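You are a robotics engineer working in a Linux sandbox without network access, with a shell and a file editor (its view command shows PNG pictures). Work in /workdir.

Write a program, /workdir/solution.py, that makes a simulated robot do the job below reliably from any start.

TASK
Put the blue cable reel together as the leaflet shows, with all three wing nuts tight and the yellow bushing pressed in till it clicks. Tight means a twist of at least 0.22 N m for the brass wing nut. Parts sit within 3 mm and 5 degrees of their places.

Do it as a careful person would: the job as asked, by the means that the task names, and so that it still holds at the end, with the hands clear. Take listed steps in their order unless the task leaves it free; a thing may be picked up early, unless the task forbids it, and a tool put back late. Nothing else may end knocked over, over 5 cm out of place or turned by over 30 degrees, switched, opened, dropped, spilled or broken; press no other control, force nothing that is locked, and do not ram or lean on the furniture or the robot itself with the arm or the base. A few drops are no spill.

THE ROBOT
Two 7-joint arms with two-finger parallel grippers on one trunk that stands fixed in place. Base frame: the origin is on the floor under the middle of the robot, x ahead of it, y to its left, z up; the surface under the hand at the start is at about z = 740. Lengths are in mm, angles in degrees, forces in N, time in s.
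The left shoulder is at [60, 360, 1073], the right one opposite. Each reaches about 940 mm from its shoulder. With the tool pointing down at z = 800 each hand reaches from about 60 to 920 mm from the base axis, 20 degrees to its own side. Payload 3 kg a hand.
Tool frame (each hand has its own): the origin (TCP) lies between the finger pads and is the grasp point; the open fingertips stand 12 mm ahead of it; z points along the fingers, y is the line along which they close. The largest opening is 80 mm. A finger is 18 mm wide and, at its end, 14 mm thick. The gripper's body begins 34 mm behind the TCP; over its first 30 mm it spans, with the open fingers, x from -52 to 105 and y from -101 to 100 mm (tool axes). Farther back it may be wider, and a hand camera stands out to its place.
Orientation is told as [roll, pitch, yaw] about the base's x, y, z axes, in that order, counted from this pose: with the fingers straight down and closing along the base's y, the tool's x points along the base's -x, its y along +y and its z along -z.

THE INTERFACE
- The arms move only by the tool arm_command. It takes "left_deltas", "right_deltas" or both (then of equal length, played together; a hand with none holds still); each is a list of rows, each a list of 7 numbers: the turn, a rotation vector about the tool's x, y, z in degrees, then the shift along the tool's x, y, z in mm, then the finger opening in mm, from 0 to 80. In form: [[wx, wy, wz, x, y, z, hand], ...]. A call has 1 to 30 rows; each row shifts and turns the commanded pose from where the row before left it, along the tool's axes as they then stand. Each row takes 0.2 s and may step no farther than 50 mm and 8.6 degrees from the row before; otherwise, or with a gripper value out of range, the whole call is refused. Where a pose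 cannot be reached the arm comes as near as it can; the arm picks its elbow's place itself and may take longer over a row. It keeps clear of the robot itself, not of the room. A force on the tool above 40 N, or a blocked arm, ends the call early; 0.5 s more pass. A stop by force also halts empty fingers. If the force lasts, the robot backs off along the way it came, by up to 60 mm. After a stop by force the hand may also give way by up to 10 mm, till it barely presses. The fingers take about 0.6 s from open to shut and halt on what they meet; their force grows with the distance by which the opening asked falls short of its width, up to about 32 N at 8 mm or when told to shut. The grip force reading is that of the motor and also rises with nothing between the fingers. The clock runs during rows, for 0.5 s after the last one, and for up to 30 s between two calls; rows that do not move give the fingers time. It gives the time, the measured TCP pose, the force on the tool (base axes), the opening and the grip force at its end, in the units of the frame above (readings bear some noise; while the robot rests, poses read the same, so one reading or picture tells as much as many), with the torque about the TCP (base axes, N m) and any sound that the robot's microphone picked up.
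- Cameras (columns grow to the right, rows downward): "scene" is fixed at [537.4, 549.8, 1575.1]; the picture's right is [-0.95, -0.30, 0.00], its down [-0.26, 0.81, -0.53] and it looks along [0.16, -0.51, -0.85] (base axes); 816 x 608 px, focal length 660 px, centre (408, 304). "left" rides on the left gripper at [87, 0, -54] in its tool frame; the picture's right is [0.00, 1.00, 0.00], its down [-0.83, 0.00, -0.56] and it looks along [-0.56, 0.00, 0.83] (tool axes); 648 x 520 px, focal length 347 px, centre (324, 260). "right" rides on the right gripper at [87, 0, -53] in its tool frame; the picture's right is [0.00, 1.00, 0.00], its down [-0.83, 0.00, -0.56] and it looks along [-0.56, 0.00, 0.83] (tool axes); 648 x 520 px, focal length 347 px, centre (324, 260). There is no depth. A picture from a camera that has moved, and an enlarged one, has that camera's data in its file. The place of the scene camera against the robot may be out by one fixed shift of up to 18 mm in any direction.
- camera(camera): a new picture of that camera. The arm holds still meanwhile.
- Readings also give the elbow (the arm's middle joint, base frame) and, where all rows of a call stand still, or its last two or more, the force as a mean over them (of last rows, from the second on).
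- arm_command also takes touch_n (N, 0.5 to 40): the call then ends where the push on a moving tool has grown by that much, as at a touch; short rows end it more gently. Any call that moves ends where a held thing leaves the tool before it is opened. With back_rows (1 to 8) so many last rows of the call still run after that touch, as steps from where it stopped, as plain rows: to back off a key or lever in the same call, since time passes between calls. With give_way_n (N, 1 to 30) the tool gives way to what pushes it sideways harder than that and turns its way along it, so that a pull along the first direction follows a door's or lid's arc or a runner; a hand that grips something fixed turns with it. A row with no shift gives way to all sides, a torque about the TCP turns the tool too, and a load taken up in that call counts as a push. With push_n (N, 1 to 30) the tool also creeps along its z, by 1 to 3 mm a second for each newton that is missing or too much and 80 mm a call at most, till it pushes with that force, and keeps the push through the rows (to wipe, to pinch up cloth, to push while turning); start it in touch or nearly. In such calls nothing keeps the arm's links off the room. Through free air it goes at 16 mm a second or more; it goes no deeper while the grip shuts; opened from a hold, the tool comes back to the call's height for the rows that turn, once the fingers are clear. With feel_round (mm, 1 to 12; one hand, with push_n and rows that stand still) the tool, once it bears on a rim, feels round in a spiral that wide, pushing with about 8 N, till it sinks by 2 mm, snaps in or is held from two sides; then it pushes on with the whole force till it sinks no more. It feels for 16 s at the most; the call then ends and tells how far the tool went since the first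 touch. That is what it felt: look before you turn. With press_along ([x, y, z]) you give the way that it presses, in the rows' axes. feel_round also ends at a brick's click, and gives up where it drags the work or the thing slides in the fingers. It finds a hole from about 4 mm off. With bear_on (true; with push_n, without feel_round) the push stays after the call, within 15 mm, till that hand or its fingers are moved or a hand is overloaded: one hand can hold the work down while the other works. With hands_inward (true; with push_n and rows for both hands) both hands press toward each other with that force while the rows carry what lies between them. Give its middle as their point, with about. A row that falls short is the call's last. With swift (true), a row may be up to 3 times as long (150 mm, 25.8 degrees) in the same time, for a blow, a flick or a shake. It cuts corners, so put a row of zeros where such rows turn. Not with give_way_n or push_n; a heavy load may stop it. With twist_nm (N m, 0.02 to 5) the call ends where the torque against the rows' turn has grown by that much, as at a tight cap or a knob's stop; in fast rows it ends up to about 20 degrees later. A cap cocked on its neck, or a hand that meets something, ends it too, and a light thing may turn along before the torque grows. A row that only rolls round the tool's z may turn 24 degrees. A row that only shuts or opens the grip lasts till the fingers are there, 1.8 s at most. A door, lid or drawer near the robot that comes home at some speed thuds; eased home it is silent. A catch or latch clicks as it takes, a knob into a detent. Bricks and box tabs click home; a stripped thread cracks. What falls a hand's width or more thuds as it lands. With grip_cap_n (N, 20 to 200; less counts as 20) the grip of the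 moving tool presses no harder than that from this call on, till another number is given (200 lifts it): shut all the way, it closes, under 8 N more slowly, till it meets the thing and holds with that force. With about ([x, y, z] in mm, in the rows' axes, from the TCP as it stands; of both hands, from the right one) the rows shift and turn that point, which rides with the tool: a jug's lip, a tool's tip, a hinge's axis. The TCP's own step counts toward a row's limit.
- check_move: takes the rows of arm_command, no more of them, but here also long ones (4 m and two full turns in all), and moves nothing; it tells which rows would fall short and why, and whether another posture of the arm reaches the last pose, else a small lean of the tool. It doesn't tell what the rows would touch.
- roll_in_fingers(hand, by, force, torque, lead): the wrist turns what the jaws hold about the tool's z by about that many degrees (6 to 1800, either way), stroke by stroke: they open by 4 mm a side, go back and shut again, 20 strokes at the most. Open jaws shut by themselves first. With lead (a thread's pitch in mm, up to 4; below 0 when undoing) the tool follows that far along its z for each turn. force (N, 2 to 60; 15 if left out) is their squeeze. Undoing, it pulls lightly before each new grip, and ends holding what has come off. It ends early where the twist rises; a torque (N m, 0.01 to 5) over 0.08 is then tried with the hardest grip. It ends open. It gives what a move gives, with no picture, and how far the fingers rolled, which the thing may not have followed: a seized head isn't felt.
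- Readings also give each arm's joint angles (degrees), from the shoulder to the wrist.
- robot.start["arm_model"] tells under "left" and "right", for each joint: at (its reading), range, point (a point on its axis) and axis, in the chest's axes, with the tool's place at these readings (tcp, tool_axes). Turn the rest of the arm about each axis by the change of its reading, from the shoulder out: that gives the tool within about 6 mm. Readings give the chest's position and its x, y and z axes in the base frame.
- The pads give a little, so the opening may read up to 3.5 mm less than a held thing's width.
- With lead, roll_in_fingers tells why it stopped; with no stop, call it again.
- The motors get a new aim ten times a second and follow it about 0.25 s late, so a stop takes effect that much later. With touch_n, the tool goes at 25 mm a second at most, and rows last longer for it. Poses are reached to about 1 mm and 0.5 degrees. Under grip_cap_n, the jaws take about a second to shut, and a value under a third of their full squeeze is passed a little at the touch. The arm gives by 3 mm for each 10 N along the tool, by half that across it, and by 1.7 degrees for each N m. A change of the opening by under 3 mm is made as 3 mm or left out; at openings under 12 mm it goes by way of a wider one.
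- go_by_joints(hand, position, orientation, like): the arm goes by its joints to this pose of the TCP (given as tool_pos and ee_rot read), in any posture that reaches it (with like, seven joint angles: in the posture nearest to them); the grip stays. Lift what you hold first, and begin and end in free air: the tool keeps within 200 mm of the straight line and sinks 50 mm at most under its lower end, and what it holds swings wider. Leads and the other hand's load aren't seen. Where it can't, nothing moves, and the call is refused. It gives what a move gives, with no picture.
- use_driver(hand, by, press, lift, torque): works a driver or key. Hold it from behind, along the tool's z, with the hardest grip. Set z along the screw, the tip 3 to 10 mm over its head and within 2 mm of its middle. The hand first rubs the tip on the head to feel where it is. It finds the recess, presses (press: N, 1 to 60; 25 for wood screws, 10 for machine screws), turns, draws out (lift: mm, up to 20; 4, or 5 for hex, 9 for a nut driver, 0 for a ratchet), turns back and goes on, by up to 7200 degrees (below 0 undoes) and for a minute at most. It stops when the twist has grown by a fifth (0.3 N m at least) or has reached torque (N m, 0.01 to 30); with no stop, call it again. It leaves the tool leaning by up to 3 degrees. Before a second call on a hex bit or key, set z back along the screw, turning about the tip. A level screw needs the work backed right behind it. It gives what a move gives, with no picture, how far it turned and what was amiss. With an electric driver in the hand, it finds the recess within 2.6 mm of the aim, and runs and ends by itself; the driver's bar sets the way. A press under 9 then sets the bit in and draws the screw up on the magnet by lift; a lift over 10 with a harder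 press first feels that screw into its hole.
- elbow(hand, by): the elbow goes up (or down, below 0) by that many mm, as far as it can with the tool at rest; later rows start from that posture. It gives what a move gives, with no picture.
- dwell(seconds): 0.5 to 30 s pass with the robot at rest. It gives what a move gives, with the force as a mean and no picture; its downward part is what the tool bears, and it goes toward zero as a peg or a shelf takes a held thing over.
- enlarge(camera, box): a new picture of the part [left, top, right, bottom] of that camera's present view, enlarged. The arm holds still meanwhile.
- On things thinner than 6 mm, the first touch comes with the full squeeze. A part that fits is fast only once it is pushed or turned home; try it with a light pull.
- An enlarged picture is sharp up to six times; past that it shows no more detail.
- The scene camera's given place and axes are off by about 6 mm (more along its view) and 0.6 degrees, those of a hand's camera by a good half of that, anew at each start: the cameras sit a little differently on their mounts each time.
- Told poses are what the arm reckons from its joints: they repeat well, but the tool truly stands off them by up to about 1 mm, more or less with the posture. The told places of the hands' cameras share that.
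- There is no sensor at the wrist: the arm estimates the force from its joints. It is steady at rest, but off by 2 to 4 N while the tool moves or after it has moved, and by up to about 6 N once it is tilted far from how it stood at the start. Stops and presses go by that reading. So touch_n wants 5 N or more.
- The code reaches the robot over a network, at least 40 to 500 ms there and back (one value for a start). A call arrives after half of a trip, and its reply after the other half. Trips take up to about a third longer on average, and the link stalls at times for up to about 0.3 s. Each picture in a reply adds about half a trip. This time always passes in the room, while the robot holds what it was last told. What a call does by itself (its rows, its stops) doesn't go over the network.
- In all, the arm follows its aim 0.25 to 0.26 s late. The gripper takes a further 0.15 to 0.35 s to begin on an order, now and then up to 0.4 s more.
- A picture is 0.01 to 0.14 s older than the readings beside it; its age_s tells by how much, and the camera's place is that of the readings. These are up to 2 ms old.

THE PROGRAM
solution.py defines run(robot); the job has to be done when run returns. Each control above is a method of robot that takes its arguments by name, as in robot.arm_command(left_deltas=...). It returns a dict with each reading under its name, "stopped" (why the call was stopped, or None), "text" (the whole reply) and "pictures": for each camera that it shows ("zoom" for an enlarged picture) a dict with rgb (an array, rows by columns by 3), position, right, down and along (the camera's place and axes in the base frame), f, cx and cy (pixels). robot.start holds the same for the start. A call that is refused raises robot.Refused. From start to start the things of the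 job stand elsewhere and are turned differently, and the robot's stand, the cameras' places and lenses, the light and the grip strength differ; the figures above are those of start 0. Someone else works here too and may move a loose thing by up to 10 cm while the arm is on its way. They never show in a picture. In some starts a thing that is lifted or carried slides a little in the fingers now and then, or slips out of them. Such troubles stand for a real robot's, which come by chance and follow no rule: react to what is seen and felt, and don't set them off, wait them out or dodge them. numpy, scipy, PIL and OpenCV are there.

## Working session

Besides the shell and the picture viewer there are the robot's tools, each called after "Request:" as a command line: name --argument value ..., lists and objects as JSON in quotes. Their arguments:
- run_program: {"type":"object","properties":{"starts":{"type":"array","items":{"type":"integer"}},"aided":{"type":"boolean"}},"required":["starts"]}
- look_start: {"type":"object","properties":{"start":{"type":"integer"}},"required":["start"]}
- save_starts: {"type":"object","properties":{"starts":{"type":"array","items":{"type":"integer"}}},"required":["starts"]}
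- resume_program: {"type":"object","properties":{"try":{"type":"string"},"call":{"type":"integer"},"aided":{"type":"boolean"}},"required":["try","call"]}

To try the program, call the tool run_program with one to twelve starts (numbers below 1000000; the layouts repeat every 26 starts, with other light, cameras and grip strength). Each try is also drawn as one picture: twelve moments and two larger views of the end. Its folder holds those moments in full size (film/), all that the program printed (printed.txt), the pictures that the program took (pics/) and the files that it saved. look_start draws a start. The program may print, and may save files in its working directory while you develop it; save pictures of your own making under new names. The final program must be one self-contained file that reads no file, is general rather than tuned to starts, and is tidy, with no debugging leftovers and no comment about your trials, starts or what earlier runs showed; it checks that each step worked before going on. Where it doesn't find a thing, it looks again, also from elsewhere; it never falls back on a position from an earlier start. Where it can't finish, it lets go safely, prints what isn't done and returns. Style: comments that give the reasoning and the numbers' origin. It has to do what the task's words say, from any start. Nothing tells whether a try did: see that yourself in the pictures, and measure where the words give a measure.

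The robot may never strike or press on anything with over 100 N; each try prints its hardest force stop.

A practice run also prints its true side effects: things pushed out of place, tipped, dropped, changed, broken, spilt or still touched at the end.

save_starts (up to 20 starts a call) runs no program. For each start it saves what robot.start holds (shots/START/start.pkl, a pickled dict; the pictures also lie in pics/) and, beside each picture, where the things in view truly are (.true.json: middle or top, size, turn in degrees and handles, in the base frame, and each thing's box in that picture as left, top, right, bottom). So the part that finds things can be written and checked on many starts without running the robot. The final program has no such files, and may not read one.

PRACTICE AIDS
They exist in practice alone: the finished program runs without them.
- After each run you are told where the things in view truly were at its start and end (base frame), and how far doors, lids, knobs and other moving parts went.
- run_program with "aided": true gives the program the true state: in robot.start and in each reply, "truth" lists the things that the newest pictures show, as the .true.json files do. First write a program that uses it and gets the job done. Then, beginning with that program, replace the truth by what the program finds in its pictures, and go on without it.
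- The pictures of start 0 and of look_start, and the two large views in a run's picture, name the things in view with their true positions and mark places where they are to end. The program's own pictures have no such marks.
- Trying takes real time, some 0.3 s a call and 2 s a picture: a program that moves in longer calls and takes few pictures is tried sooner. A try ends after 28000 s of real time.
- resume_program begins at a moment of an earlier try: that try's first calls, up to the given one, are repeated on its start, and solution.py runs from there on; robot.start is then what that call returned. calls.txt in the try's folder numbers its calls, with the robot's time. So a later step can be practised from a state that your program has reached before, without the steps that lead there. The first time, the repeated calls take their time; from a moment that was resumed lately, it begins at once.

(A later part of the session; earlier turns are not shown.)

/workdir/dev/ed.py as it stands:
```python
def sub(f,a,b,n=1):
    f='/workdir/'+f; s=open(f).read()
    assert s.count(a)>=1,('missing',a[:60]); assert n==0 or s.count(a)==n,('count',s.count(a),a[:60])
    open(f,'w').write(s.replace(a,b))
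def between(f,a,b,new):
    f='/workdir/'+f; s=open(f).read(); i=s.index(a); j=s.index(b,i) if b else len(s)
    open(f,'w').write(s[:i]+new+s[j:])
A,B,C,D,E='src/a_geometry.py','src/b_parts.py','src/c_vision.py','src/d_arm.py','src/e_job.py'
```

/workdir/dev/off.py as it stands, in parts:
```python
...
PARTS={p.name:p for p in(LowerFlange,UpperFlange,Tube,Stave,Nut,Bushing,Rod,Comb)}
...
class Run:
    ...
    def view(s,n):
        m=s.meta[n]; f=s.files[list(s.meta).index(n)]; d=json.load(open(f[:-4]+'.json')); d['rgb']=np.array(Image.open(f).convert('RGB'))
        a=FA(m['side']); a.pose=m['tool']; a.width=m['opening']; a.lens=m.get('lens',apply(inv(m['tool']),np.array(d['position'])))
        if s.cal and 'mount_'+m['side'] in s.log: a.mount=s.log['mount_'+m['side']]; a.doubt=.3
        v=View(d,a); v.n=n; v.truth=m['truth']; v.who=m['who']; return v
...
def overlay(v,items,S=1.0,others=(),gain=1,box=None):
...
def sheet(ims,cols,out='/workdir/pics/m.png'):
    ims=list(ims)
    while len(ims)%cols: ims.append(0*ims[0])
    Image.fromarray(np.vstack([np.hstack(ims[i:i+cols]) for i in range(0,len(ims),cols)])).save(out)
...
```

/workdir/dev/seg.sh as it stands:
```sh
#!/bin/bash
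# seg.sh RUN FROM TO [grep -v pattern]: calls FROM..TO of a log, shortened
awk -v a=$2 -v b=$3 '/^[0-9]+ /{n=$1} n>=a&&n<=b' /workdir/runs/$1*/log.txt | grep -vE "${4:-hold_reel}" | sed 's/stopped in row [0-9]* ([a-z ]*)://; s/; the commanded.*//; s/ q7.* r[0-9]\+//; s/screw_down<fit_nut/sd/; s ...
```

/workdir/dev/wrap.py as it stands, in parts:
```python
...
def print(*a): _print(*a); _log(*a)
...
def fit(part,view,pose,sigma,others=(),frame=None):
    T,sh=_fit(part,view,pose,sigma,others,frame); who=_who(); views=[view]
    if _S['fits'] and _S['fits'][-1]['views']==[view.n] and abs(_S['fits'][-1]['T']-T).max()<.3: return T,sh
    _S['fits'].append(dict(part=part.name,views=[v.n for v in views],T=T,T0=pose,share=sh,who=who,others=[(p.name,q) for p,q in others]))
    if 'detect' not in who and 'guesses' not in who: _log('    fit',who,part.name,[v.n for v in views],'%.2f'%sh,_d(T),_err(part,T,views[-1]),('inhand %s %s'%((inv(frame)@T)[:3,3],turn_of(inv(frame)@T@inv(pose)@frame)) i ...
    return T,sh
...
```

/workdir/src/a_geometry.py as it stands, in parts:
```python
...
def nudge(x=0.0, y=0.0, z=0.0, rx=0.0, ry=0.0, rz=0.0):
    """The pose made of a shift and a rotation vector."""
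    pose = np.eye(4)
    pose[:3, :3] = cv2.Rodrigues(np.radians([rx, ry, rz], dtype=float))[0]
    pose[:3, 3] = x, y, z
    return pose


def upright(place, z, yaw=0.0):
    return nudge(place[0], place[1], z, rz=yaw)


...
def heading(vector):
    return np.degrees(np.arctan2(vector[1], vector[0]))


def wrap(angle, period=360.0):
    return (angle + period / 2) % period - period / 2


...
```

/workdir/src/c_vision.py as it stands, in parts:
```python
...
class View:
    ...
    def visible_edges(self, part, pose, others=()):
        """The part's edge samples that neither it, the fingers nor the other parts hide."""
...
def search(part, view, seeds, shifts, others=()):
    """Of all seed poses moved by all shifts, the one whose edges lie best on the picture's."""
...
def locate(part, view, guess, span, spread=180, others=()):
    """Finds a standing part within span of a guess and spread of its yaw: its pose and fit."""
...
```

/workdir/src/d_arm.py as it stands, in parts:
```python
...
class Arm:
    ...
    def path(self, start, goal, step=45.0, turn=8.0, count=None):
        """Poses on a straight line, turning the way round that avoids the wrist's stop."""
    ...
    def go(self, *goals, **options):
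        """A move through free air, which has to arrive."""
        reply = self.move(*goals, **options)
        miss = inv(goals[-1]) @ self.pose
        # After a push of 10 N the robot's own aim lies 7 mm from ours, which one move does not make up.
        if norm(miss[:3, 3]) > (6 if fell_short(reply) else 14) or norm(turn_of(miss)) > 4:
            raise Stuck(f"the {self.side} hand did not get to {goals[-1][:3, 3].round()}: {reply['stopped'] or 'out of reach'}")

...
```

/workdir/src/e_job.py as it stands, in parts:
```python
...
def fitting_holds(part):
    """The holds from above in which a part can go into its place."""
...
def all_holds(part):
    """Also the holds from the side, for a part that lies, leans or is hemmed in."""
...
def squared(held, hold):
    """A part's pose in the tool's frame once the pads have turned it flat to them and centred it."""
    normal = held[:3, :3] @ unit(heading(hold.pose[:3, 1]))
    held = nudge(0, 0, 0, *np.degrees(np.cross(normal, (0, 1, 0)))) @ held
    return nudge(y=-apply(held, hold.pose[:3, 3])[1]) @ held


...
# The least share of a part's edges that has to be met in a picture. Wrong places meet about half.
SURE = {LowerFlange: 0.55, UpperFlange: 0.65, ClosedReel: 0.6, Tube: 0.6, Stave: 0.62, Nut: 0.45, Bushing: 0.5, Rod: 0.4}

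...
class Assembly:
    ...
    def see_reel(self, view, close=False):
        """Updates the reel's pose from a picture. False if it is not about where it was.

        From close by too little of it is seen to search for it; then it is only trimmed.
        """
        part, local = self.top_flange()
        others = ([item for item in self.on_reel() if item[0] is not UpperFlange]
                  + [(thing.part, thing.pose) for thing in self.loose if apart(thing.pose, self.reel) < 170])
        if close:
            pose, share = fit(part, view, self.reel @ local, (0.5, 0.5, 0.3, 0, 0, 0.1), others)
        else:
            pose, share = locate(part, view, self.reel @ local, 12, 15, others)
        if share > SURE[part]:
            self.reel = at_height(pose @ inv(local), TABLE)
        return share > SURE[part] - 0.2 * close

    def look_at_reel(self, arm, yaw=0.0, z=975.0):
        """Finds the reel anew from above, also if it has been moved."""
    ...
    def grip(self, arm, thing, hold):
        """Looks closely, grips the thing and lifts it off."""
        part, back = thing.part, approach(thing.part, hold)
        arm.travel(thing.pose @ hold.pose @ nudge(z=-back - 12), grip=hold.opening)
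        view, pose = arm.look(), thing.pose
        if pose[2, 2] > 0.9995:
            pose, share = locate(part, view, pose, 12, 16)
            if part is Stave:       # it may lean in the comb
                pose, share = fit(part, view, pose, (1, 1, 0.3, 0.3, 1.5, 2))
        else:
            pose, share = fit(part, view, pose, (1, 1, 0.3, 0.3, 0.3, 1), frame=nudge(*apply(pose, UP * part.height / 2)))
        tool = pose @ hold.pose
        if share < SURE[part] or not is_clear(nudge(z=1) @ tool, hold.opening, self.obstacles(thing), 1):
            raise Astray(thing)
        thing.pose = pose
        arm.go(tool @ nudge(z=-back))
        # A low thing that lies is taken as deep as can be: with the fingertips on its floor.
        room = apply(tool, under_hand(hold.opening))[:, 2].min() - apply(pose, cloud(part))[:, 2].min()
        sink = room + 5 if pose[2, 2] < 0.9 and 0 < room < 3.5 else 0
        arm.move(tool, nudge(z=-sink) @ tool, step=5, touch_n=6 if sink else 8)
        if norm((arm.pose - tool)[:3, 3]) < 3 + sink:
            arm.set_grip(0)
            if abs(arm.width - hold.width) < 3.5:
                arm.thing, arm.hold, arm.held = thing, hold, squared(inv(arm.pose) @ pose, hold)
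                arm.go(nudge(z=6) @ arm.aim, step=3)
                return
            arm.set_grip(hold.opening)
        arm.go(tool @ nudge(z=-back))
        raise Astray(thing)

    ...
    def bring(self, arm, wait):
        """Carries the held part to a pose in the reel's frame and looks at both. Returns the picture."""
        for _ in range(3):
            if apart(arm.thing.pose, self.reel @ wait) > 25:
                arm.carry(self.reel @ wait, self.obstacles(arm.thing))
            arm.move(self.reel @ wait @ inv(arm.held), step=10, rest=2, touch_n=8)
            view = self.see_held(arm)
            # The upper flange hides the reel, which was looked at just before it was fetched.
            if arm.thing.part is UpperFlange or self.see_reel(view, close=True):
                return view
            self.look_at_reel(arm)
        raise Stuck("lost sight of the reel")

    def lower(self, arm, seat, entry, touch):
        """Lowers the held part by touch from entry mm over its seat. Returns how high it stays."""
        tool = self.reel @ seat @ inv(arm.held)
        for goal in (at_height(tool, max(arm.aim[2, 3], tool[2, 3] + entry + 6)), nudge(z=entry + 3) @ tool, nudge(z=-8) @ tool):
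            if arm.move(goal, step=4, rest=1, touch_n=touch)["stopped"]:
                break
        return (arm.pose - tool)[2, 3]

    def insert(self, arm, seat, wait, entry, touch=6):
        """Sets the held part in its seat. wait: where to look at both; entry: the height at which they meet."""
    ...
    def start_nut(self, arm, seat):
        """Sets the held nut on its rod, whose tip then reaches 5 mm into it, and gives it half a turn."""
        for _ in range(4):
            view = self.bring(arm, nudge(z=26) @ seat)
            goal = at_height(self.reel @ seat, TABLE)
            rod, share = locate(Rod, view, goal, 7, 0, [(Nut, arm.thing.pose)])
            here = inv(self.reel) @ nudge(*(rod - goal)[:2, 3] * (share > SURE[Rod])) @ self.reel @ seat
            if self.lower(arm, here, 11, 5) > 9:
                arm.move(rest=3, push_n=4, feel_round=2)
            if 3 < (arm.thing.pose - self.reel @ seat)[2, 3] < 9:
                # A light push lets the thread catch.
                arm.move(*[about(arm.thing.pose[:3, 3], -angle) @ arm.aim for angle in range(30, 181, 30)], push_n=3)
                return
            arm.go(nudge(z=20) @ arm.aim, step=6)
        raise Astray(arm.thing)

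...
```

```bash
cd /workdir && FORCE=1 W=170 dev/seg.sh 054_start57 133 245 'all |look_round|hold_reel|is_seated|see_reel|locate_held|lower<|let_go|look_at' | cut -c1-170
```

```text
== STATE 136 fit_stave
 HOLD left stave cost 198 w7 lean 10 -> 10 [748.4 66.5 748. ] y58.2 t0.0
139 l grip<take [880.6 316.9 929.6] y-133.6 l9.8 f [ 0.8 0.7 -0.8] m-0.10 w 30.4 g 0.1 
140 l grip<take [879.8 316.6 876.7] y-133.5 l9.8 f [ 0.5 -0.8 0.7] m-0.12 w 30.4 g 0.2 
 fit locate<grip stave [141] 0.93 [896.2 326.3 747.9] y-33.6 t0.0 ERR [-0.1 -0.5 0.4] y0.4 truetilt 0 
142 l grip<take [883.6 316.3 864.7] y-133.0 l10.2 f [ 1.6 -0.6 -0.5] m0.03 w 30.4 g 0.0 
143 l grip<take [888.3 316.3 840.1] y-133.1 l10.2 f [ 1.3 0.5 -0.3] m0.00 w 30.4 g 0.1 
144 l grip<take [888. 316.6 840.5] y-133.0 l10.1 f [-0.5 1.9 0.2] m-0.01 w 7.0 g 35.1 
145 l grip<take [888. 316.7 846.3] y-133.1 l10.1 f [ 0.1 0.8 -1.2] m-0.08 w 6.6 g 35.2 
146 l carry<bring [768.8 75.4 865.7] y-42.2 l8.1 f [ 0.6 0. -0.3] m-0.15 w 6.3 g 35.3 
147 l bring<insert [768.5 76. 857.8] y-41.7 l8.1 f [-0.8 -0.3 0.3] m-0.07 w 6.3 g 35.4 
153 l fit_stave<g [685.7 72.2 840.1] y22.3 l5.3 f [ 2.2 -0.7 0.5] m-0.26 w 6.6 g 35.6 
== STATE 158 fit_stave
 HOLD left stave cost 0 w7 lean 0 -> 0 [748.6 66.6 748. ] y58.5 t0.0
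161 l grip<take [842.7 363.6 929. ] y-124.2 l0.2 f [0.7 0.2 0.1] m-0.04 w 30.4 g 0.1 
162 l grip<take [842.2 362.6 873.9] y-124.2 l0.2 f [ 0.2 -0.4 0.6] m-0.06 w 30.4 g 0.2 
 fit locate<grip stave [163] 0.30 [842.5 363.2 748. ] y-34.8 t0.0 ERR [-11.7 8.4 -0.5] y0.2 truetilt 10 
 fit locate<grip stave [163] 0.39 [854.6 353.7 747.9] y-19.0 t0.0 ERR [-0.1 -2. -0.6] y16.0 truetilt 10 
 fit grip<take stave [163] 0.39 [855.3 353.5 748. ] y-18.8 t0.5 ERR [ 0.2 -2.1 -0.6] y16.2 truetilt 10 
!! ASTRAY fit_stave the stave goes astray [842.3 362.9 748. ] y-34.2 t0.0 line ['fit_stave', 'take', 'grip']
== STATE 163 astray 2
164 l free_hands<recover [842. 362.7 930. ] y-124.2 l0.2 f [-0.1 -0.9 -0.7] m-0.06 w 30.4 g 0.1 
 FOUND stave [854.5 356.2 747.5] y-34.2 t6.2 z2 0.99 xup -0.10 ERR [ 3.5 -2.6 -0.9] y0.8 truetilt 10
== STATE 174 recover
 HOLD left stave cost 0 w7 lean 0 -> 0 [748.9 66.5 748. ] y58.4 t0.0
177 l grip<take [789.1 394.4 929.9] y-124.5 l0.4 f [ 0.4 -0.5 -0.2] m0.05 w 29.7 g 0.0 
178 l grip<take [789.8 393.6 873.7] y-124.4 l0.2 f [ 0.5 0.2 -0.1] m0.01 w 29.7 g 0.0 
 fit locate<grip stave [179] 0.22 [790.1 393.9 748. ] y-33.8 t0.0 ERR [-13.2 2.1 -0.5] y1.2 truetilt 10 
 fit locate<grip stave [179] 0.25 [797. 396. 748.] y-35.7 t0.0 ERR [-6.2 4.3 -0.5] y-0.7 truetilt 10 
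 fit grip<take stave [179] 0.32 [797.4 394.9 748. ] y-35.8 t0.7 ERR [-6.2 3.6 -0.6] y-0.8 truetilt 10 
!! ASTRAY fit_stave the stave goes astray [789.9 393.9 748. ] y-34.5 t0.0 line ['fit_stave', 'take', 'grip']
== STATE 179 astray 1
180 l free_hands<recover [789.9 393.9 930.5] y-124.4 l0.2 f [ 1.7 -0.7 0. ] m-0.18 w 29.7 g 0.2 
 FOUND stave [796.8 395.2 748.1] y-34.9 t10.0 z2 0.98 xup -0.17 ERR [ 0.7 -1. -0.4] y0.1 truetilt 10
== STATE 190 recover
 HOLD left stave cost 78 w7 lean 11 -> 8 [748.8 66.1 748. ] y58.3 t0.0
193 l grip<take [851.9 332.7 929.6] y-134.6 l10.6 f [0.5 0.5 1.3] m-0.10 w 30.4 g 0.1 
194 l grip<take [851.9 331.7 875.1] y-134.6 l10.4 f [ 0. -0.3 1.2] m-0.07 w 30.4 g 0.0 
 fit grip<take stave [195] 0.64 [853.8 355.7 747.6] y-34.8 t6.0 ERR [ 2.8 -2.9 -0.8] y0.2 truetilt 10 inhand [ -4. 3.5 -47.1] [-0.2 -0. -0.6]
196 l grip<take [851.2 333.5 864.6] y-135.5 l10.4 f [ 0.2 -1.5 0.9] m-0.16 w 30.4 g 0.0 
197 l grip<take [852.3 338.8 839. ] y-135.5 l10.5 f [0.8 0.4 0.3] m-0.07 w 30.4 g 0.1 
198 l grip<take [852.3 338.9 839.7] y-135.5 l10.7 f [-0.5 1.7 2.1] m-0.10 w 6.6 g 35.0 
199 l grip<take [852.1 337.9 844.6] y-135.6 l10.4 f [ 1.2 -0.3 -0.1] m-0.15 w 6.6 g 35.1 
200 l carry<bring [769.1 75. 864.5] y-42.0 l7.9 f [ 1.8 -0.8 0. ] m0.00 w 6.6 g 35.1 
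201 l bring<insert [769.6 76.4 857.6] y-41.5 l7.9 f [0.6 0.1 0. ] m-0.02 w 6.6 g 34.7 
207 l fit_stave<g [687.1 73. 840.1] y21.4 l9.0 f [1.2 0.3 1. ] m-0.37 w 6.6 g 34.8 
== STATE 212 fit_stave
 HOLD left stave cost 0 w7 lean 10 -> 0 [747.3 66.4 748. ] y57.9 t0.0
215 l grip<take [814.2 383.1 929.9] y-124.8 l10.1 f [-0.1 0.3 0.6] m-0.02 w 29.7 g 0.0 
216 l grip<take [816.4 383.7 872.4] y-124.8 l10.1 f [ 0.3 -0.7 0.5] m-0.06 w 29.7 g 0.0 
 fit grip<take stave [217] 0.31 [797.5 395.4 748.1] y-35.3 t10.0 ERR [-4.7 2.2 -0.5] y0.7 truetilt 14 inhand [ -6.4 4.7 -46.8] [ 0. -0. -0.3]
!! ASTRAY fit_stave the stave goes astray [796.8 395.2 748.1] y-34.9 t10.0 line ['fit_stave', 'take', 'grip']
== STATE 217 astray 1
218 l free_hands<recover [816.5 383.4 928.9] y-124.8 l10.0 f [-0.3 -0.2 -0.3] m-0.04 w 29.7 g 0.0 
 FOUND stave [799.8 394.4 748. ] y-35.7 t14.1 z2 0.97 xup -0.24 ERR [ 0.4 -0.7 -1. ] y0.3 truetilt 14
== STATE 228 recover
 HOLD left stave cost 30 w7 lean 14 -> 0 [747.3 66.1 748. ] y58.0 t0.0
231 l grip<take [817.4 368. 930.6] y-135.9 l14.0 f [1. 0. 1.] m-0.15 w 29.7 g 0.0 
232 l grip<take [818.5 368.3 870.7] y-135.8 l14.0 f [ 0.4 -0.4 1.2] m-0.19 w 29.7 g 0.1 
 fit grip<take stave [233] 0.92 [799. 394.1 748.1] y-35.8 t14.2 ERR [-0.3 -1. -0.9] y0.2 truetilt 14 inhand [-10.5 6. -46. ] [ 0. 0.1 -0.1]
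234 l grip<take [814.5 369.4 859.5] y-135.8 l14.0 f [ 1.4 -1.3 1.2] m-0.09 w 29.7 g 0.1 
235 l grip<take [809.8 372.5 837.5] y-135.8 l14.0 f [ 1.2 -1.6 0.5] m0.05 w 29.7 g 0.1 
236 l grip<take [809.8 372.6 837.7] y-135.8 l14.0 f [ 0.6 -1.4 0.7] m0.07 w 7.0 g 35.3 
237 l grip<take [809.8 372.4 843.6] y-135.8 l14.0 f [ 1.3 -0.6 0.6] m-0.09 w 7.0 g 35.5 
238 l carry<bring [768.4 75. 862.1] y-42.1 l0.2 f [0.9 0.2 1.2] m-0.08 w 6.3 g 35.0 
239 l bring<insert [768.2 76.5 856.7] y-42.1 l0.3 f [ 0.5 -1.4 -0.4] m-0.18 w 6.3 g 35.3 
245 l fit_stave<g [685.3 72.1 840.9] y21.8 l1.3 f [ 3.2 -1. 0.6] m-0.22 w 6.3 g 35.0 
```

```bash
cd /workdir && cat > /tmp/v.py <<'P'
exec(open('/workdir/dev/off.py').read())
R=Run(54,start=52); ims=[]
for n in (375,388):
    f=[f for f in R.fits if f['views']==[n] and f['part']=='upper flange'][-1]; v=R.view(n)
    oth=[(PARTS[p],q) for p,q in f['others']]
    ims.append(overlay(v,[(ClosedReel,f['T'])],1.2,oth))
sheet(ims,2)
P
python3 /tmp/v.py; for k in 'see_reel<bring upper flange' 'locate<see_reel upper flange' 'is_seated<check_reel upper flange' 'locate<start_nut tie rod'  'see_reel<bring lower flange' 'is_seated<check_reel stave' 'is_seated<check_reel axle tube' 'bushing'; do echo "$k"; for f in runs/054*/log.txt; do python3 - "$k" $f <<'P'
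import re,sys,collections
d=collections.defaultdict(float)
for l in open(sys.argv[2]):
    m=re.search(sys.argv[1]+r' \[(\d+)\] (\S+)',l)
    if m: d[m[1]]=max(d[m[1]],float(m[2]))
print('%.2f'%min(d.values(),default=9),end=' ')
P
done; echo; done
```

```text
see_reel<bring upper flange
0.21 0.68 0.56 0.72 0.46 0.64 0.54 0.57 0.63 0.70 0.55 0.51 
locate<see_reel upper flange
0.67 0.78 0.80 0.82 0.81 0.79 0.81 0.79 0.81 0.79 0.80 0.78 
is_seated<check_reel upper flange
0.95 9.00 0.87 9.00 0.87 0.89 9.00 9.00 9.00 0.86 0.78 9.00 
locate<start_nut tie rod
1.00 1.00 1.00 1.00 1.00 1.00 1.00 1.00 1.00 1.00 1.00 1.00 
see_reel<bring lower flange
0.66 0.63 0.77 0.81 0.75 0.81 0.79 0.56 0.64 0.70 0.65 0.85 
is_seated<check_reel stave
0.94 0.93 0.94 0.93 0.92 0.93 0.92 0.82 0.91 0.94 0.94 0.93 
is_seated<check_reel axle tube
0.91 0.94 0.92 0.86 0.90 0.90 0.92 0.85 0.88 0.92 0.90 0.92 
bushing
0.69 0.73 0.73 0.66 0.81 0.73 0.64 0.65 0.67 0.73 0.72 0.69 
```

View /workdir/pics/m.png

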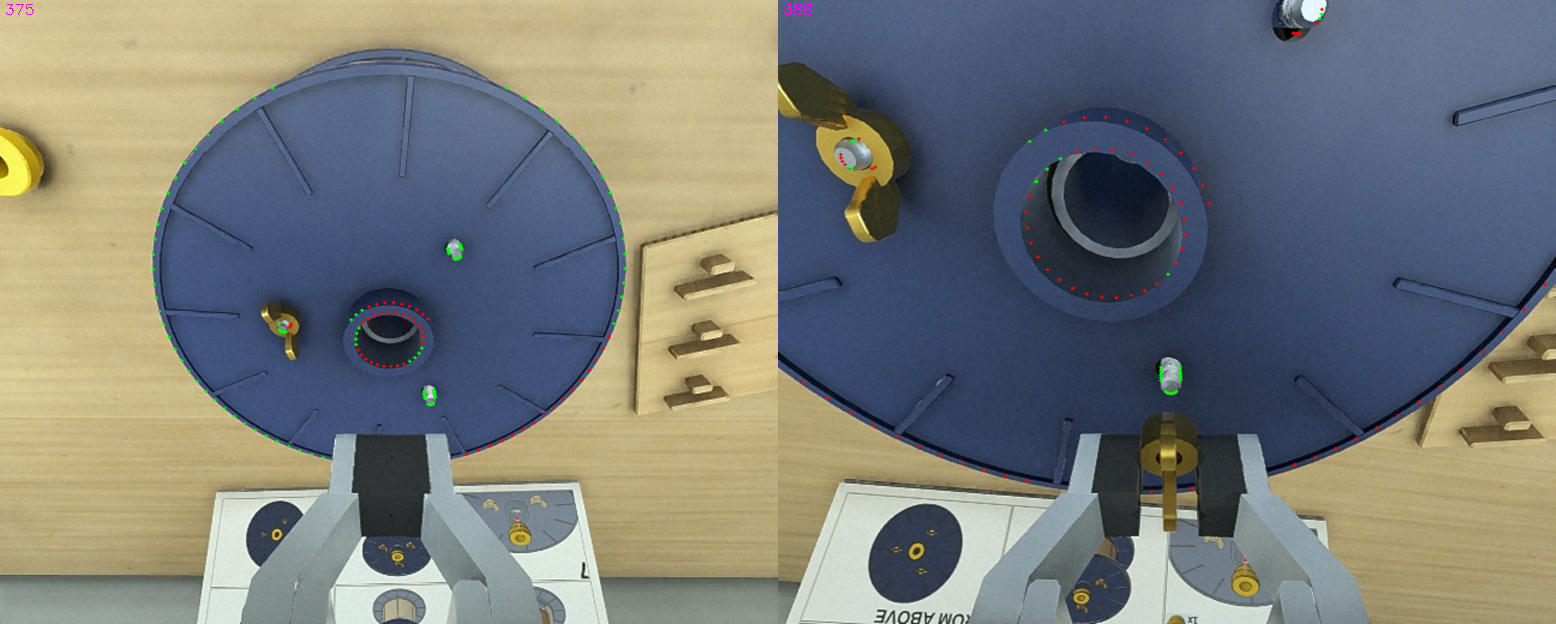

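```bash
cd /workdir && python3 - <<'P'
import sys; sys.path.insert(0,'dev')
from ed import *
sub(E,"ClosedReel: 0.6, Tube: 0.6, Stave: 0.62, Nut: 0.45, Bushing: 0.5, Rod: 0.4}","ClosedReel: 0.5, Tube: 0.6, Stave: 0.62, Nut: 0.45, Bushing: 0.5, Rod: 0.6}")
sub(E,'''        if close:
            pose, share = fit(part, view, self.reel @ local, (0.5, 0.5, 0.3, 0, 0, 0.1), others)
        else:
            pose, share = locate(part, view, self.reel @ local, 12, 15, others)
''','''        if close:
            # The upper flange has 1 mm of play on the rods, and it is its own collar that takes the bushing.
            pose, share = fit(UpperFlange if part is ClosedReel else part, view, self.reel @ local, (1, 1, 0.3, 0, 0, 0.1), others)
        else:
            pose, share = locate(part, view, self.reel @ local, 12, 60 if part is ClosedReel else 15, others)
''')
sub(E,"(1, 1, 0.3, 0, 0, 0.1), others)","(0.5, 0.5, 0.3, 0, 0, 0.1), others)")
sub(E,'''            # The upper flange hides the reel, which was looked at just before it was fetched.
            if arm.thing.part is UpperFlange or self.see_reel(view, close=True):''','''            # The upper flange hides the reel, which was looked at just before it was fetched; a nut is aimed at its rod alone.
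            if arm.thing.part in (UpperFlange, Nut) or self.see_reel(view, close=True):''')
sub(E,'''            here = inv(self.reel) @ nudge(*(rod - goal)[:2, 3] * (share > SURE[Rod])) @ self.reel @ seat
            if self.lower(arm, here, 11, 5) > 9:''','''            if share < SURE[Rod]:
                self.look_at_reel(arm)
                continue
            self.reel = nudge(*(rod - goal)[:2, 3]) @ self.reel
            if self.lower(arm, seat, 11, 5) > 9:''')
sub(E,'''        thing.pose = pose
        arm.go(tool @ nudge(z=-back))
''','''        thing.pose = pose
        # Pads that lean across a stave tip it. The hand stands aside, so that the foot does not shove the comb.
        tool = nudge(*0.7 * (pose - tool @ squared(inv(tool) @ pose, hold))[:2, 3]) @ tool
        arm.go(tool @ nudge(z=-back))
''')
P
cat > /tmp/v.py <<'P'
exec(open('/workdir/dev/off.py').read())
for s in range(52,64):
    R=Run(54,start=s); out=[]
    f=[f for f in R.fits if f['part']=='upper flange' and f['who']=='see_reel<bring'][-1]; v=R.view(f['views'][0])
    oth=[(PARTS[p],q) for p,q in f['others']]
    T,sh=fit(UpperFlange,v,f['T0'],(.5,.5,.3,0,0,.1),oth)
    t=[t for t in v.truth if t['name']=='upper reel flange'][0]
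    out+=['close %.2f->%.2f'%(f['share'],sh),(f['T']-T)[:2,3],len(v.visible_edges(UpperFlange,T,oth))]
    seen=set()
    for f in R.fits:
        if f['part']=='upper flange' and f['who']=='locate<see_reel' and f['views'][0] not in seen:
            seen.add(f['views'][0]); v=R.view(f['views'][0]); oth=[(PARTS[p],q) for p,q in f['others']]
            t0=time.time(); T,sh=locate(ClosedReel,v,f['T0']@nudge(5,-6,rz=25),12,60,oth)
            out.append('%.2f/%.1f'%(sh,wrap(heading(T[:3,0])-heading(f['T'][:3,0]),120)))
    print(s,*out,'%.1fs'%(time.time()-t0))
h=[h for h in fitting_holds(Stave) if h.cost==198][0]; pose=upright((800,300),748,0); tool=pose@h.pose
print((pose-tool@squared(inv(tool)@pose,h))[:3,3],tool[:3,3],tool[:3,2])
for part in (Nut,Tube,Bushing,UpperFlange,Stave):
    print(part.name,max(norm((pose-(tool:=pose@h.pose)@squared(inv(tool)@pose,h))[:3,3]) for h in all_holds(part)[len(fitting_holds(part)):len(all_holds(part))//(1+(part in(Stave,Tube)))]))
P
python3 /tmp/v.py; for f in runs/054*/log.txt; do grep "lower<insert" $f | grep -c touch; done | tr '\n' ' '
```

```text
52 close 0.89->0.98 [0.01 0.01] 64 0.85/-0.0 0.98/-0.0 0.69/0.0 0.71/0.0 0.70/-0.0 0.69/0.0 0.67/0.0 0.70/-0.0 0.68/0.0 0.82/0.0 0.97/0.0 0.84/0.0 0.9s
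53 close 0.68->0.83 [-0.03 -0.02] 74 0.81/0.0 0.80/0.0 0.77/-0.0 0.81/0.0 0.88/0.0 0.81/-0.2 0.9s
54 close 0.56->0.65 [0.03 0.09] 65 0.80/0.0 0.84/-0.0 0.80/-0.1 0.85/-0.0 0.88/-0.1 0.81/-0.1 0.8s
55 close 0.87->0.95 [-0.07  0.14] 67 0.96/-0.0 0.98/-0.0 0.85/-0.0 0.90/0.1 0.92/-0.0 0.82/-0.1 0.8s
56 close 0.85->1.00 [-0.09 -0.05] 64 0.85/0.0 0.83/-0.0 0.81/0.1 0.88/0.1 0.91/0.2 0.81/0.0 0.8s
57 close 0.86->0.97 [-0.01 -0.01] 71 0.82/0.0 0.84/-0.0 0.83/-2.2 0.89/0.2 0.90/0.0 0.79/0.1 0.8s
58 close 0.82->0.97 [0.02 0.01] 78 0.97/0.0 0.96/0.0 0.81/0.0 0.96/0.2 0.92/-0.4 0.78/0.0 0.8s
59 close 0.60->0.66 [-0.03  0.04] 67 0.97/-0.0 0.97/0.0 0.83/-0.0 0.79/-0.0 0.94/0.0 0.81/-0.4 0.9s
60 close 0.87->0.95 [-0.08 -0.  ] 70 0.82/0.0 0.80/0.0 0.85/0.1 0.85/0.0 0.80/0.0 0.93/-0.0 0.94/-0.4 0.84/0.1 0.9s
61 close 0.81->0.84 [-0.07 -0.1 ] 61 0.88/0.0 0.86/0.0 0.85/0.0 0.85/0.0 0.91/0.0 0.94/0.2 0.87/-0.1 0.77/1.4 0.9s
62 close 0.70->0.87 [ 0.15 -0.12] 63 0.83/0.0 0.83/0.0 0.83/-1.7 0.87/0.2 0.89/0.0 0.81/-0.1 0.9s
63 close 0.74->0.72 [ 0.53 -0.03] 64 0.88/0.0 0.94/-0.0 0.85/0.0 0.93/0.1 0.86/-0.1 0.87/-0.5 0.95/-0.2 0.94/-0.0 0.94/-0.0 0.78/0.0 0.9s
[-9.46  1.67 -0.39] [798.91 287.58 840.  ] [ 0.08 -0.16 -0.98]
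wing nut 4.547473508864641e-13
axle tube 3.410605131648481e-13
bushing 5.209785393794664e-13
upper flange 2.7847474288855413e-13
stave 3.595093471822542e-13
22 9 10 9 9 9 9 9 9 10 10 9 
```

```bash
cd /workdir && grep -E "lower<insert.*touch|STATE|see_reel<bring|CAL" runs/054_start52/log.txt | sed 's/stopped in.*//; s/ q7.*//; s/truetilt 0//' | cut -c1-130 | head -64
```

```text
    CAL left 0.87 [-0.6  2.4 -5. ] [0.3, -0.13, -0.19] [764.9   8.7 740. ] y19.5 t0.0 ERR [-0.1  0.7  0. ] y0.5 
    CAL right 0.91 [-6.  -0.7  5.8] [0.37, -0.2, 0.07] [720.1   2.1 740. ] y21.8 t0.0 ERR [0.1 0.1 0. ] y-0.2 
    CAL left 0.90 [-1.1  3.2 -5.2] [0.38, -0.02, -0.19] [719.4   2.2 740. ] y22.5 t0.0 ERR [-0.6  0.2  0. ] y0.5 
== STATE 50 get_ready
    fit see_reel<bring lower flange [62] 0.67 [719.1   1.9 740.3] y22.5 t0.0 ERR [-0.9 -0.1  0.3] y0.5  
65 l lower<insert [719.4   1.6 839.7] y-67.4 l0.4 f [-0.7  1.3  0.5] m0.00 w 31.6 g 44.2
== STATE 70 fit_tube
    fit see_reel<bring lower flange [82] 0.95 [719.5   1.4 740.1] y22.8 t0.0 ERR [-0.5 -0.6  0.1] y0.8  
85 l lower<insert [763.6  58.2 840.2] y-38.1 l0.3 f [-1.4  0.1 -0.2] m0.06 w 7.4 g 44.6
== STATE 92 fit_stave
    fit see_reel<bring lower flange [104] 0.72 [714.7  -0.5 740.3] y88.6 t0.0 ERR [-0.3 -0.5  0.3] y0.6  
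107 l lower<insert [752.3  60.4 845.9] y-31.6 l0.1 f [-1.1  0.7  1. ] m0.03 w 7.4 g 45.1
    fit see_reel<bring lower flange [110] 0.72 [714.6  -0.6 740.3] y88.6 t0.0 ERR [-0.4 -0.6  0.3] y0.6  
113 l lower<insert [750.3  61.  846.2] y-31.6 l0.6 f [-0.7  1.2 -0.4] m-0.03 w 7.4 g 45.1
    fit see_reel<bring lower flange [116] 0.74 [714.5  -0.7 740.3] y88.6 t0.0 ERR [-0.5 -0.7  0.3] y0.6  
119 l lower<insert [752.9  59.6 845.6] y-31.6 l0.9 f [-1.5  0.1  0.3] m0.04 w 7.4 g 45.2
    fit see_reel<bring lower flange [122] 0.74 [714.7  -0.7 740.2] y88.6 t0.0 ERR [-0.3 -0.7  0.2] y0.6  
125 l lower<insert [751.9  60.4 845.5] y-31.6 l1.0 f [-2.6  0.9  0.2] m0.06 w 7.4 g 45.0
    fit see_reel<bring lower flange [128] 0.74 [714.8  -0.5 740.1] y88.6 t0.0 ERR [-0.2 -0.5  0.1] y0.6  
131 l lower<insert [752.9  60.8 839.7] y-31.5 l1.9 f [-2.6  1.1 -0.1] m-0.05 w 7.4 g 44.5
== STATE 138 fit_stave
    fit see_reel<bring lower flange [150] 0.96 [709.8   0.5 740.3] y147.1 t0.0 ERR [-0.2 -0.5  0.3] y-0.9  
153 l lower<insert [737.2  66.2 840.7] y-24.0 l0.4 f [-1.4  1.   1.5] m0.02 w 6.6 g 45.3
== STATE 160 fit_stave
    fit see_reel<bring lower flange [172] 0.71 [710.7  -1.8 740.3] y-151.2 t0.0 ERR [-0.3  0.2  0.3] y0.8  
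175 l lower<insert [747.9  59.3 845.6] y-31.6 l0.4 f [-1.7  1.5  1.4] m-0.03 w 7.4 g 44.7
    fit see_reel<bring lower flange [178] 0.66 [710.6  -2.  740.2] y-151.2 t0.0 ERR [-0.4 -0.   0.2] y0.8  
181 l lower<insert [746.9  59.7 845.6] y-31.1 l1.2 f [-2.1  1.8 -0.1] m0.02 w 7.4 g 44.8
    fit see_reel<bring lower flange [184] 0.70 [710.7  -2.1 740.1] y-151.2 t0.0 ERR [-0.3 -0.1  0.1] y0.8  
187 l lower<insert [748.5  58.7 839.7] y-31.6 l1.5 f [-0.9  0.9  0.8] m0.03 w 7.4 g 44.7
== STATE 194 fit_stave
    fit see_reel<bring lower flange [206] 0.90 [711.3  -0.3 740.3] y-90.8 t0.0 ERR [ 0.3 -0.3  0.3] y1.2  
209 l lower<insert [747.7  61.2 845.6] y-30.9 l0.3 f [-1.2  1.2 -0.3] m0.00 w 7.4 g 45.1
    fit see_reel<bring lower flange [212] 0.89 [711.1  -0.1 740.1] y-90.8 t0.0 ERR [ 0.1 -0.1  0.1] y1.2  
215 l lower<insert [746.8  62.3 845.8] y-30.8 l1.6 f [-2.3  0.3  1.4] m0.02 w 7.4 g 45.0
    fit see_reel<bring lower flange [218] 0.90 [711.   -0.3 740.1] y-90.8 t0.0 ERR [-0.  -0.3  0.1] y1.2  
221 l lower<insert [748.6  60.4 845.9] y-30.9 l1.8 f [-1.4  1.1  1.1] m0.03 w 7.4 g 44.7
    fit see_reel<bring lower flange [224] 0.90 [710.8  -0.2 740.1] y-90.8 t0.0 ERR [-0.2 -0.2  0.1] y1.2  
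227 l lower<insert [747.2  61.2 845.3] y-30.4 l1.8 f [-2.5  0.6  0.4] m0.05 w 7.4 g 45.0
    fit see_reel<bring lower flange [230] 0.93 [710.9  -0.1 740.1] y-90.8 t0.0 ERR [-0.1 -0.1  0.1] y1.2  
233 l lower<insert [747.8  61.7 845.5] y-30.9 l2.2 f [-2.3  0.6  0.9] m-0.06 w 7.4 g 44.8
    fit see_reel<bring lower flange [236] 0.94 [711.1   0.  740.2] y-90.8 t0.0 ERR [0.1 0.  0.2] y1.2  
239 l lower<insert [747.3  60.3 845.5] y-31.0 l2.7 f [-1.6  0.3  0.1] m-0.06 w 7.4 g 45.0
    fit see_reel<bring lower flange [242] 0.89 [711.2  -0.2 740.3] y-90.8 t0.0 ERR [ 0.2 -0.2  0.3] y1.2  
245 l lower<insert [745.5  62.3 845.7] y-30.8 l3.3 f [-1.4  0.6  1.6] m-0.03 w 7.4 g 45.0
    fit see_reel<bring lower flange [248] 0.88 [711.   -0.3 740.2] y-90.8 t0.0 ERR [ 0.  -0.3  0.2] y1.2  
251 l lower<insert [749.3  60.3 839.5] y-31.4 l3.1 f [-0.7  1.3  0.8] m-0.01 w 7.4 g 45.2
== STATE 258 fit_stave
    fit see_reel<bring lower flange [270] 0.69 [711.   -0.  740.3] y-33.4 t0.0 ERR [-0.  -1.   0.3] y-0.4  
273 l lower<insert [751.5  59.2 840.1] y-34.8 l0.2 f [-1.2  0.5  1.3] m0.08 w 7.4 g 44.6
== STATE 280 fit_stave
298 r lower<insert [710.7   0.4 866.1] y57.8 l0.1 f [1.6 0.  0.1] m0.12 w 44.9 g 45.2
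== STATE 303 fit_upper_flange
    fit see_reel<bring upper flange [318] 0.69 [709.8  -0.1 836. ] y27.5 t0.0 ERR [-0.2 -0.1  0.5] y-0.5  
== STATE 372 fit_nut
    fit see_reel<bring upper flange [388] 0.27 [710.1  -1.2 836.2] y26.3 t0.0 ERR [-0.9 -1.2  0.7] y0.3  
    fit see_reel<bring upper flange [394] 0.38 [710.8  -1.  836.2] y26.3 t0.0 ERR [-0.2 -1.   0.7] y0.3  
    fit see_reel<bring upper flange [400] 0.21 [709.5  -1.2 836. ] y26.3 t0.0 ERR [-1.5 -1.2  0.5] y0.3  
== STATE 403 stuck
== STATE 419 recover
    fit see_reel<bring upper flange [433] 0.25 [710.4  -0.8 836.2] y26.3 t0.0 ERR [-0.6 -0.8  0.7] y0.3  
    fit see_reel<bring upper flange [439] 0.41 [710.6  -0.9 836.4] y26.3 t0.0 ERR [-0.4 -0.9  0.9] y0.3  
== STATE 488 fit_nut
    fit see_reel<bring upper flange [504] 0.72 [712.4   1.6 836.8] y25.2 t0.0 ERR [ 0.4 -0.4  1.3] y0.2  
```

```bash
cd /workdir && for f in runs/054*/log.txt; do grep -B1 "heard: snap" $f | grep -oE "f \[[^]]*\]" | awk '{printf "%s ",$NF}'; echo -n "| "; done; echo; grep -h "heard" runs/05*/log.txt | grep -oE "^[0-9]+ . [a-z_<]+|heard: [a-z]+" | paste - - | awk '{print $3,$5}' | sort | uniq -c; cat src/*.py | awk '{ if (length($0)>120) a++; if (length($0)>130) b++; if (length($0)>140) c++ } END {print a,b,c}'; which black ruff flake8 pylint pyflakes 2>/dev/null; python3 -c "import pyflakes" 
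```

```text
24.9] 25.8] | 12.8] 16.6] | 19.1] 21.1] | 19.1] 21.1] | 11.2] 16.1] | ] 13.7] | 24.2] 27.2] | 17.1] 18.8] | 17.3] 19.2] | 11.1] 14.6] | ] 14.5] | 12.8] 15.1] | 
      1 carry<bring thud
     13 press<fit_bushing snap
51 18 6Traceback (most recent call last):
  File "<string>", line 1, in <module>
    import pyflakes
ModuleNotFoundError: No module named 'pyflakes'
```

```bash
cd /workdir && cp -r src dev/src_before_tidy && awk 'length($0)>120 {print FILENAME":"FNR": "$0}' src/*.py | sed 's/^src\/\(.\)[a-z_]*.py/\1/'
```

```text
b:254:     across, up = np.arange(-part.radius - step, part.radius + 2 * step, step), np.arange(-step / 2, part.height + step, step)
b:285:     return np.array([*body, *[(x, side * (opening / 2 + y), z) for x in (-9, 0, 9) for side in (-1, 1) for y, z in finger]])
c:104:     pitch = norm(shifts[1] - shifts[0]) * view.focal / norm((camera @ seeds[0])[:3, 3] + camera[:3, :3] @ UP * part.height / 2)
c:114:         along = (view.sample(by_column, pixels) * normals[:, 1:] - view.sample(by_row, pixels) * normals[:, :1])[..., :3]
c:214:             scores.append(sum(cv2.filter2D(field[k], -1, kernel[..., k], borderType=cv2.BORDER_CONSTANT) for k in (0, 1)))
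c:255:     for (depth, most), turn in itertools.product(((0, 16), (8, 4)), (0, -3, 3, -7, 7)) if part is HeldStave else [((0, 16), 0)]:
c:263:         return result[1] * min(len(view.visible_edges(part, result[0])) / max(len(view.visible_edges(part, pose)), 1), 1)
c:275:     return np.array([[outline(part, UP * part.height / 2 + 300 * (np.cos(rise) * direction + np.sin(rise) * UP), 36)[:, :6]
c:307:         total += np.minimum((found[..., 0] * (v * v - u * u) - found[..., 1] * 2 * u * v) / (u * u + v * v + 1e-6), 0.8).mean(1)
c:328:             random.choice([0, 90, 90, -90, -90, 180], (count, 1)) * (0, 1, 0) + random.normal(size=(count, 3)) * random.choice([5, 12, 50], (count, 1)))
c:329:         poses[:, :3, 3] = places[random.integers(len(places), size=count)] + random.uniform(-spread, spread, (count, 3)) * (1, 1, 0)
c:393:                               lambda trial, i: cameras[i] @ nudge(*trial) @ inv(middle), [3, 3, 3, 5, 5, 5 if part.symmetry else 0])
d:141:             raise Stuck(f"the {self.side} hand did not get to {goals[-1][:3, 3].round()}: {reply['stopped'] or 'out of reach'}")
d:166:         shapes = np.array([np.vstack([load, hand]) @ pose[:3, :3].T for pose in [start] + self.path(start, end, count=24)])
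d:183:             corners = [at_height(pose, z) for pose, z in zip((start, out[0], out[0], back[0], back[0], end), heights[1:].repeat(2))]
d:185:             return norm(np.diff(points, axis=0), axis=1) @ (points[1:, 2] / 2 + points[:-1, 2] / 2 - lowest + 20), corners
e:20:         return [plain._replace(pose=nudge(*Stave.axis) @ nudge(rz=offset) @ nudge(*plain.pose[:3, 3] - Stave.axis, ry=across)
e:21:                                @ nudge(rz=yaw) @ DOWN @ nudge(ry=along), cost=3 * abs(offset) + 6 * abs(along) + 20 * abs(across))
e:22:                 for yaw in (-90, 90) for offset in (0, -10, 10) for along in (0, -8, 8, -15, 15) for across in (0, -3, 3, -6, 6)]
e:37:                + [(Stave.axis + 71.5 * unit(offset) + 88 * UP, offset + yaw, 22, plain.width) for offset in (0, -18, 18) for yaw in (-90, 90)],
e:43:     holds = [Hold(hand_pose(middle, yaw) @ nudge(ry=swing) @ nudge(x=aside, z=-back), 50 + abs(swing) + 5 * (back + abs(aside)), opening, width)
e:44:              for middle, yaw, opening, width in pinches for back in (0, 3, 6, 8, 10, 12, 14) for aside in ((0, -5, 5) if small else (0,))
e:66:         yield angle, [nudge(*-apply(turn, UP * part.height / 2)[:2], 3 - apply(turn, skin(part)[0])[:, 2].min()) @ turn for turn in turns]
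e:94: SURE = {LowerFlange: 0.55, UpperFlange: 0.65, ClosedReel: 0.5, Tube: 0.6, Stave: 0.62, Nut: 0.45, Bushing: 0.5, Rod: 0.6}
e:205:             spots = [spot for floor in (TABLE, TABLE + 111) for spot in distinct([spot for view in views for spot in yellow_spots(part, view, floor, 6)], 12)
e:207:             spots = [spot for spot in spots if all(apart(spot, pose) > 15 for kind, pose in others if kind in (Nut, Bushing))]
e:224:                 if share > FOUND[part] and not any(alike(part, pose, other, 15) for kind, other in others if kind is part):
e:243:             pose, share = fit(UpperFlange if part is ClosedReel else part, view, self.reel @ local, (0.5, 0.5, 0.3, 0, 0, 0.1), others)
e:298:             total = sum(3 * max(apart(place, arm.shoulder) - (REACH - 50), 0) for arm in self.arms) + 0.1 * apart(place, self.reel)
e:324:             tools = [tool for tool in sorted(tools, key=lambda tool: 20 * round(tilt(tool)) + 10 * tool[2, 3] + abs(arm.wrist(tool)))
e:345:         views = [self.look_at_reel(arm, yaw * arm.outward, z) for yaw, z in ((55, 950), (-25, 975), (-110, 930), (-190, 960))]
e:352:         # The first calibration is for gripping a rod. The later ones are finer, as the reel is then seen from all round.
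e:375:             return (all(is_clear(nudge(z=z) @ pose, hold.opening, obstacles) for z in (0, 40, 80) for pose in (tool, hover))
e:386:             if cost < np.inf and tries < 25 and is_clear(target @ hold.pose, hold.width + 10, obstacles, 1) and can_take(index):
e:403:             pose, share = fit(part, view, pose, (1, 1, 0.3, 0.3, 0.3, 1), frame=nudge(*apply(pose, UP * part.height / 2)))
e:427:         outlines = [(apply(pose, cloud(part)[:2000])[:, :2], 130 if part is LowerFlange else 60) for part, pose in self.obstacles(thing)]
e:434:         return distinct(sorted((upright((x, y * arm.outward), TABLE) for x in range(near, 860, 15) for y in range(60, 480, 15)), key=cost), 70)[:3]
e:454:                 spots += [nudge(*95 * unit(way * arm.outward)) @ upright(self.reel[:3, 3], TABLE + 111) for way in (60, 100, 140)]
e:455:             targets = [spot @ nudge(rz=yaw) @ attitude for spot in spots for yaw in around(12) for attitude in attitudes]
e:472:         holds = [hold for hold in all_holds(thing.part) if tilt(tool := thing.pose @ hold.pose) < 25 and is_clear(tool, hold.opening, ())]
e:480:             """How much it runs into on the way, and at the end: how much is round it, how far off it is, whether it can be gripped."""
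e:482:                        and all(is_clear(nudge(z=z) @ tool, hold.opening, obstacles, 6) for z in (0, 40)) for hold in holds)
e:488:         tools = [hand_pose(top + 9 * np.sin(np.radians(norm(lean))) * UP, yaw, lean) @ nudge(z=-FINGERTIP) for lean in leans for yaw in around(24)]
e:490:                  if arm.stretch(tool) < 8 and is_clear(tool, 14, obstacles, 2) and is_clear(nudge(z=60) @ tool, 14, obstacles, 2)]
e:523:                 self.set_down(arm, nudge(*(self.free_spots(arm, thing)[0] - at_height(thing.pose, foot))[:3, 3]) @ thing.pose)
e:556:             # The upper flange hides the reel, which was looked at just before it was fetched; a nut is aimed at its rod alone.
e:565:         for goal in (at_height(tool, max(arm.aim[2, 3], tool[2, 3] + entry + 6)), nudge(z=entry + 3) @ tool, nudge(z=-8) @ tool):
e:620:         moves = [nudge(*shift * part) @ about(self.reel[:3, 3], np.clip(turn, -75, 75) * part) for part in np.arange(1, 13) / 12]
e:624:             self.reel = upright((arm.pose @ inv(tool) @ self.reel)[:3, 3], TABLE, heading((arm.pose @ inv(tool) @ self.reel)[:3, 0]))
e:687:             arm.move(*arm.path(arm.aim, over(angle, lift)), over(angle, 18), over(to, 18), over(to, 7), over(to, lift), turn=22)
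e:758:             arm, seat = self.take(side, nut, [seat @ nudge(rz=first + 6 + flip - heading(self.reel[:3, 0])) for flip in (0, 180)])
```

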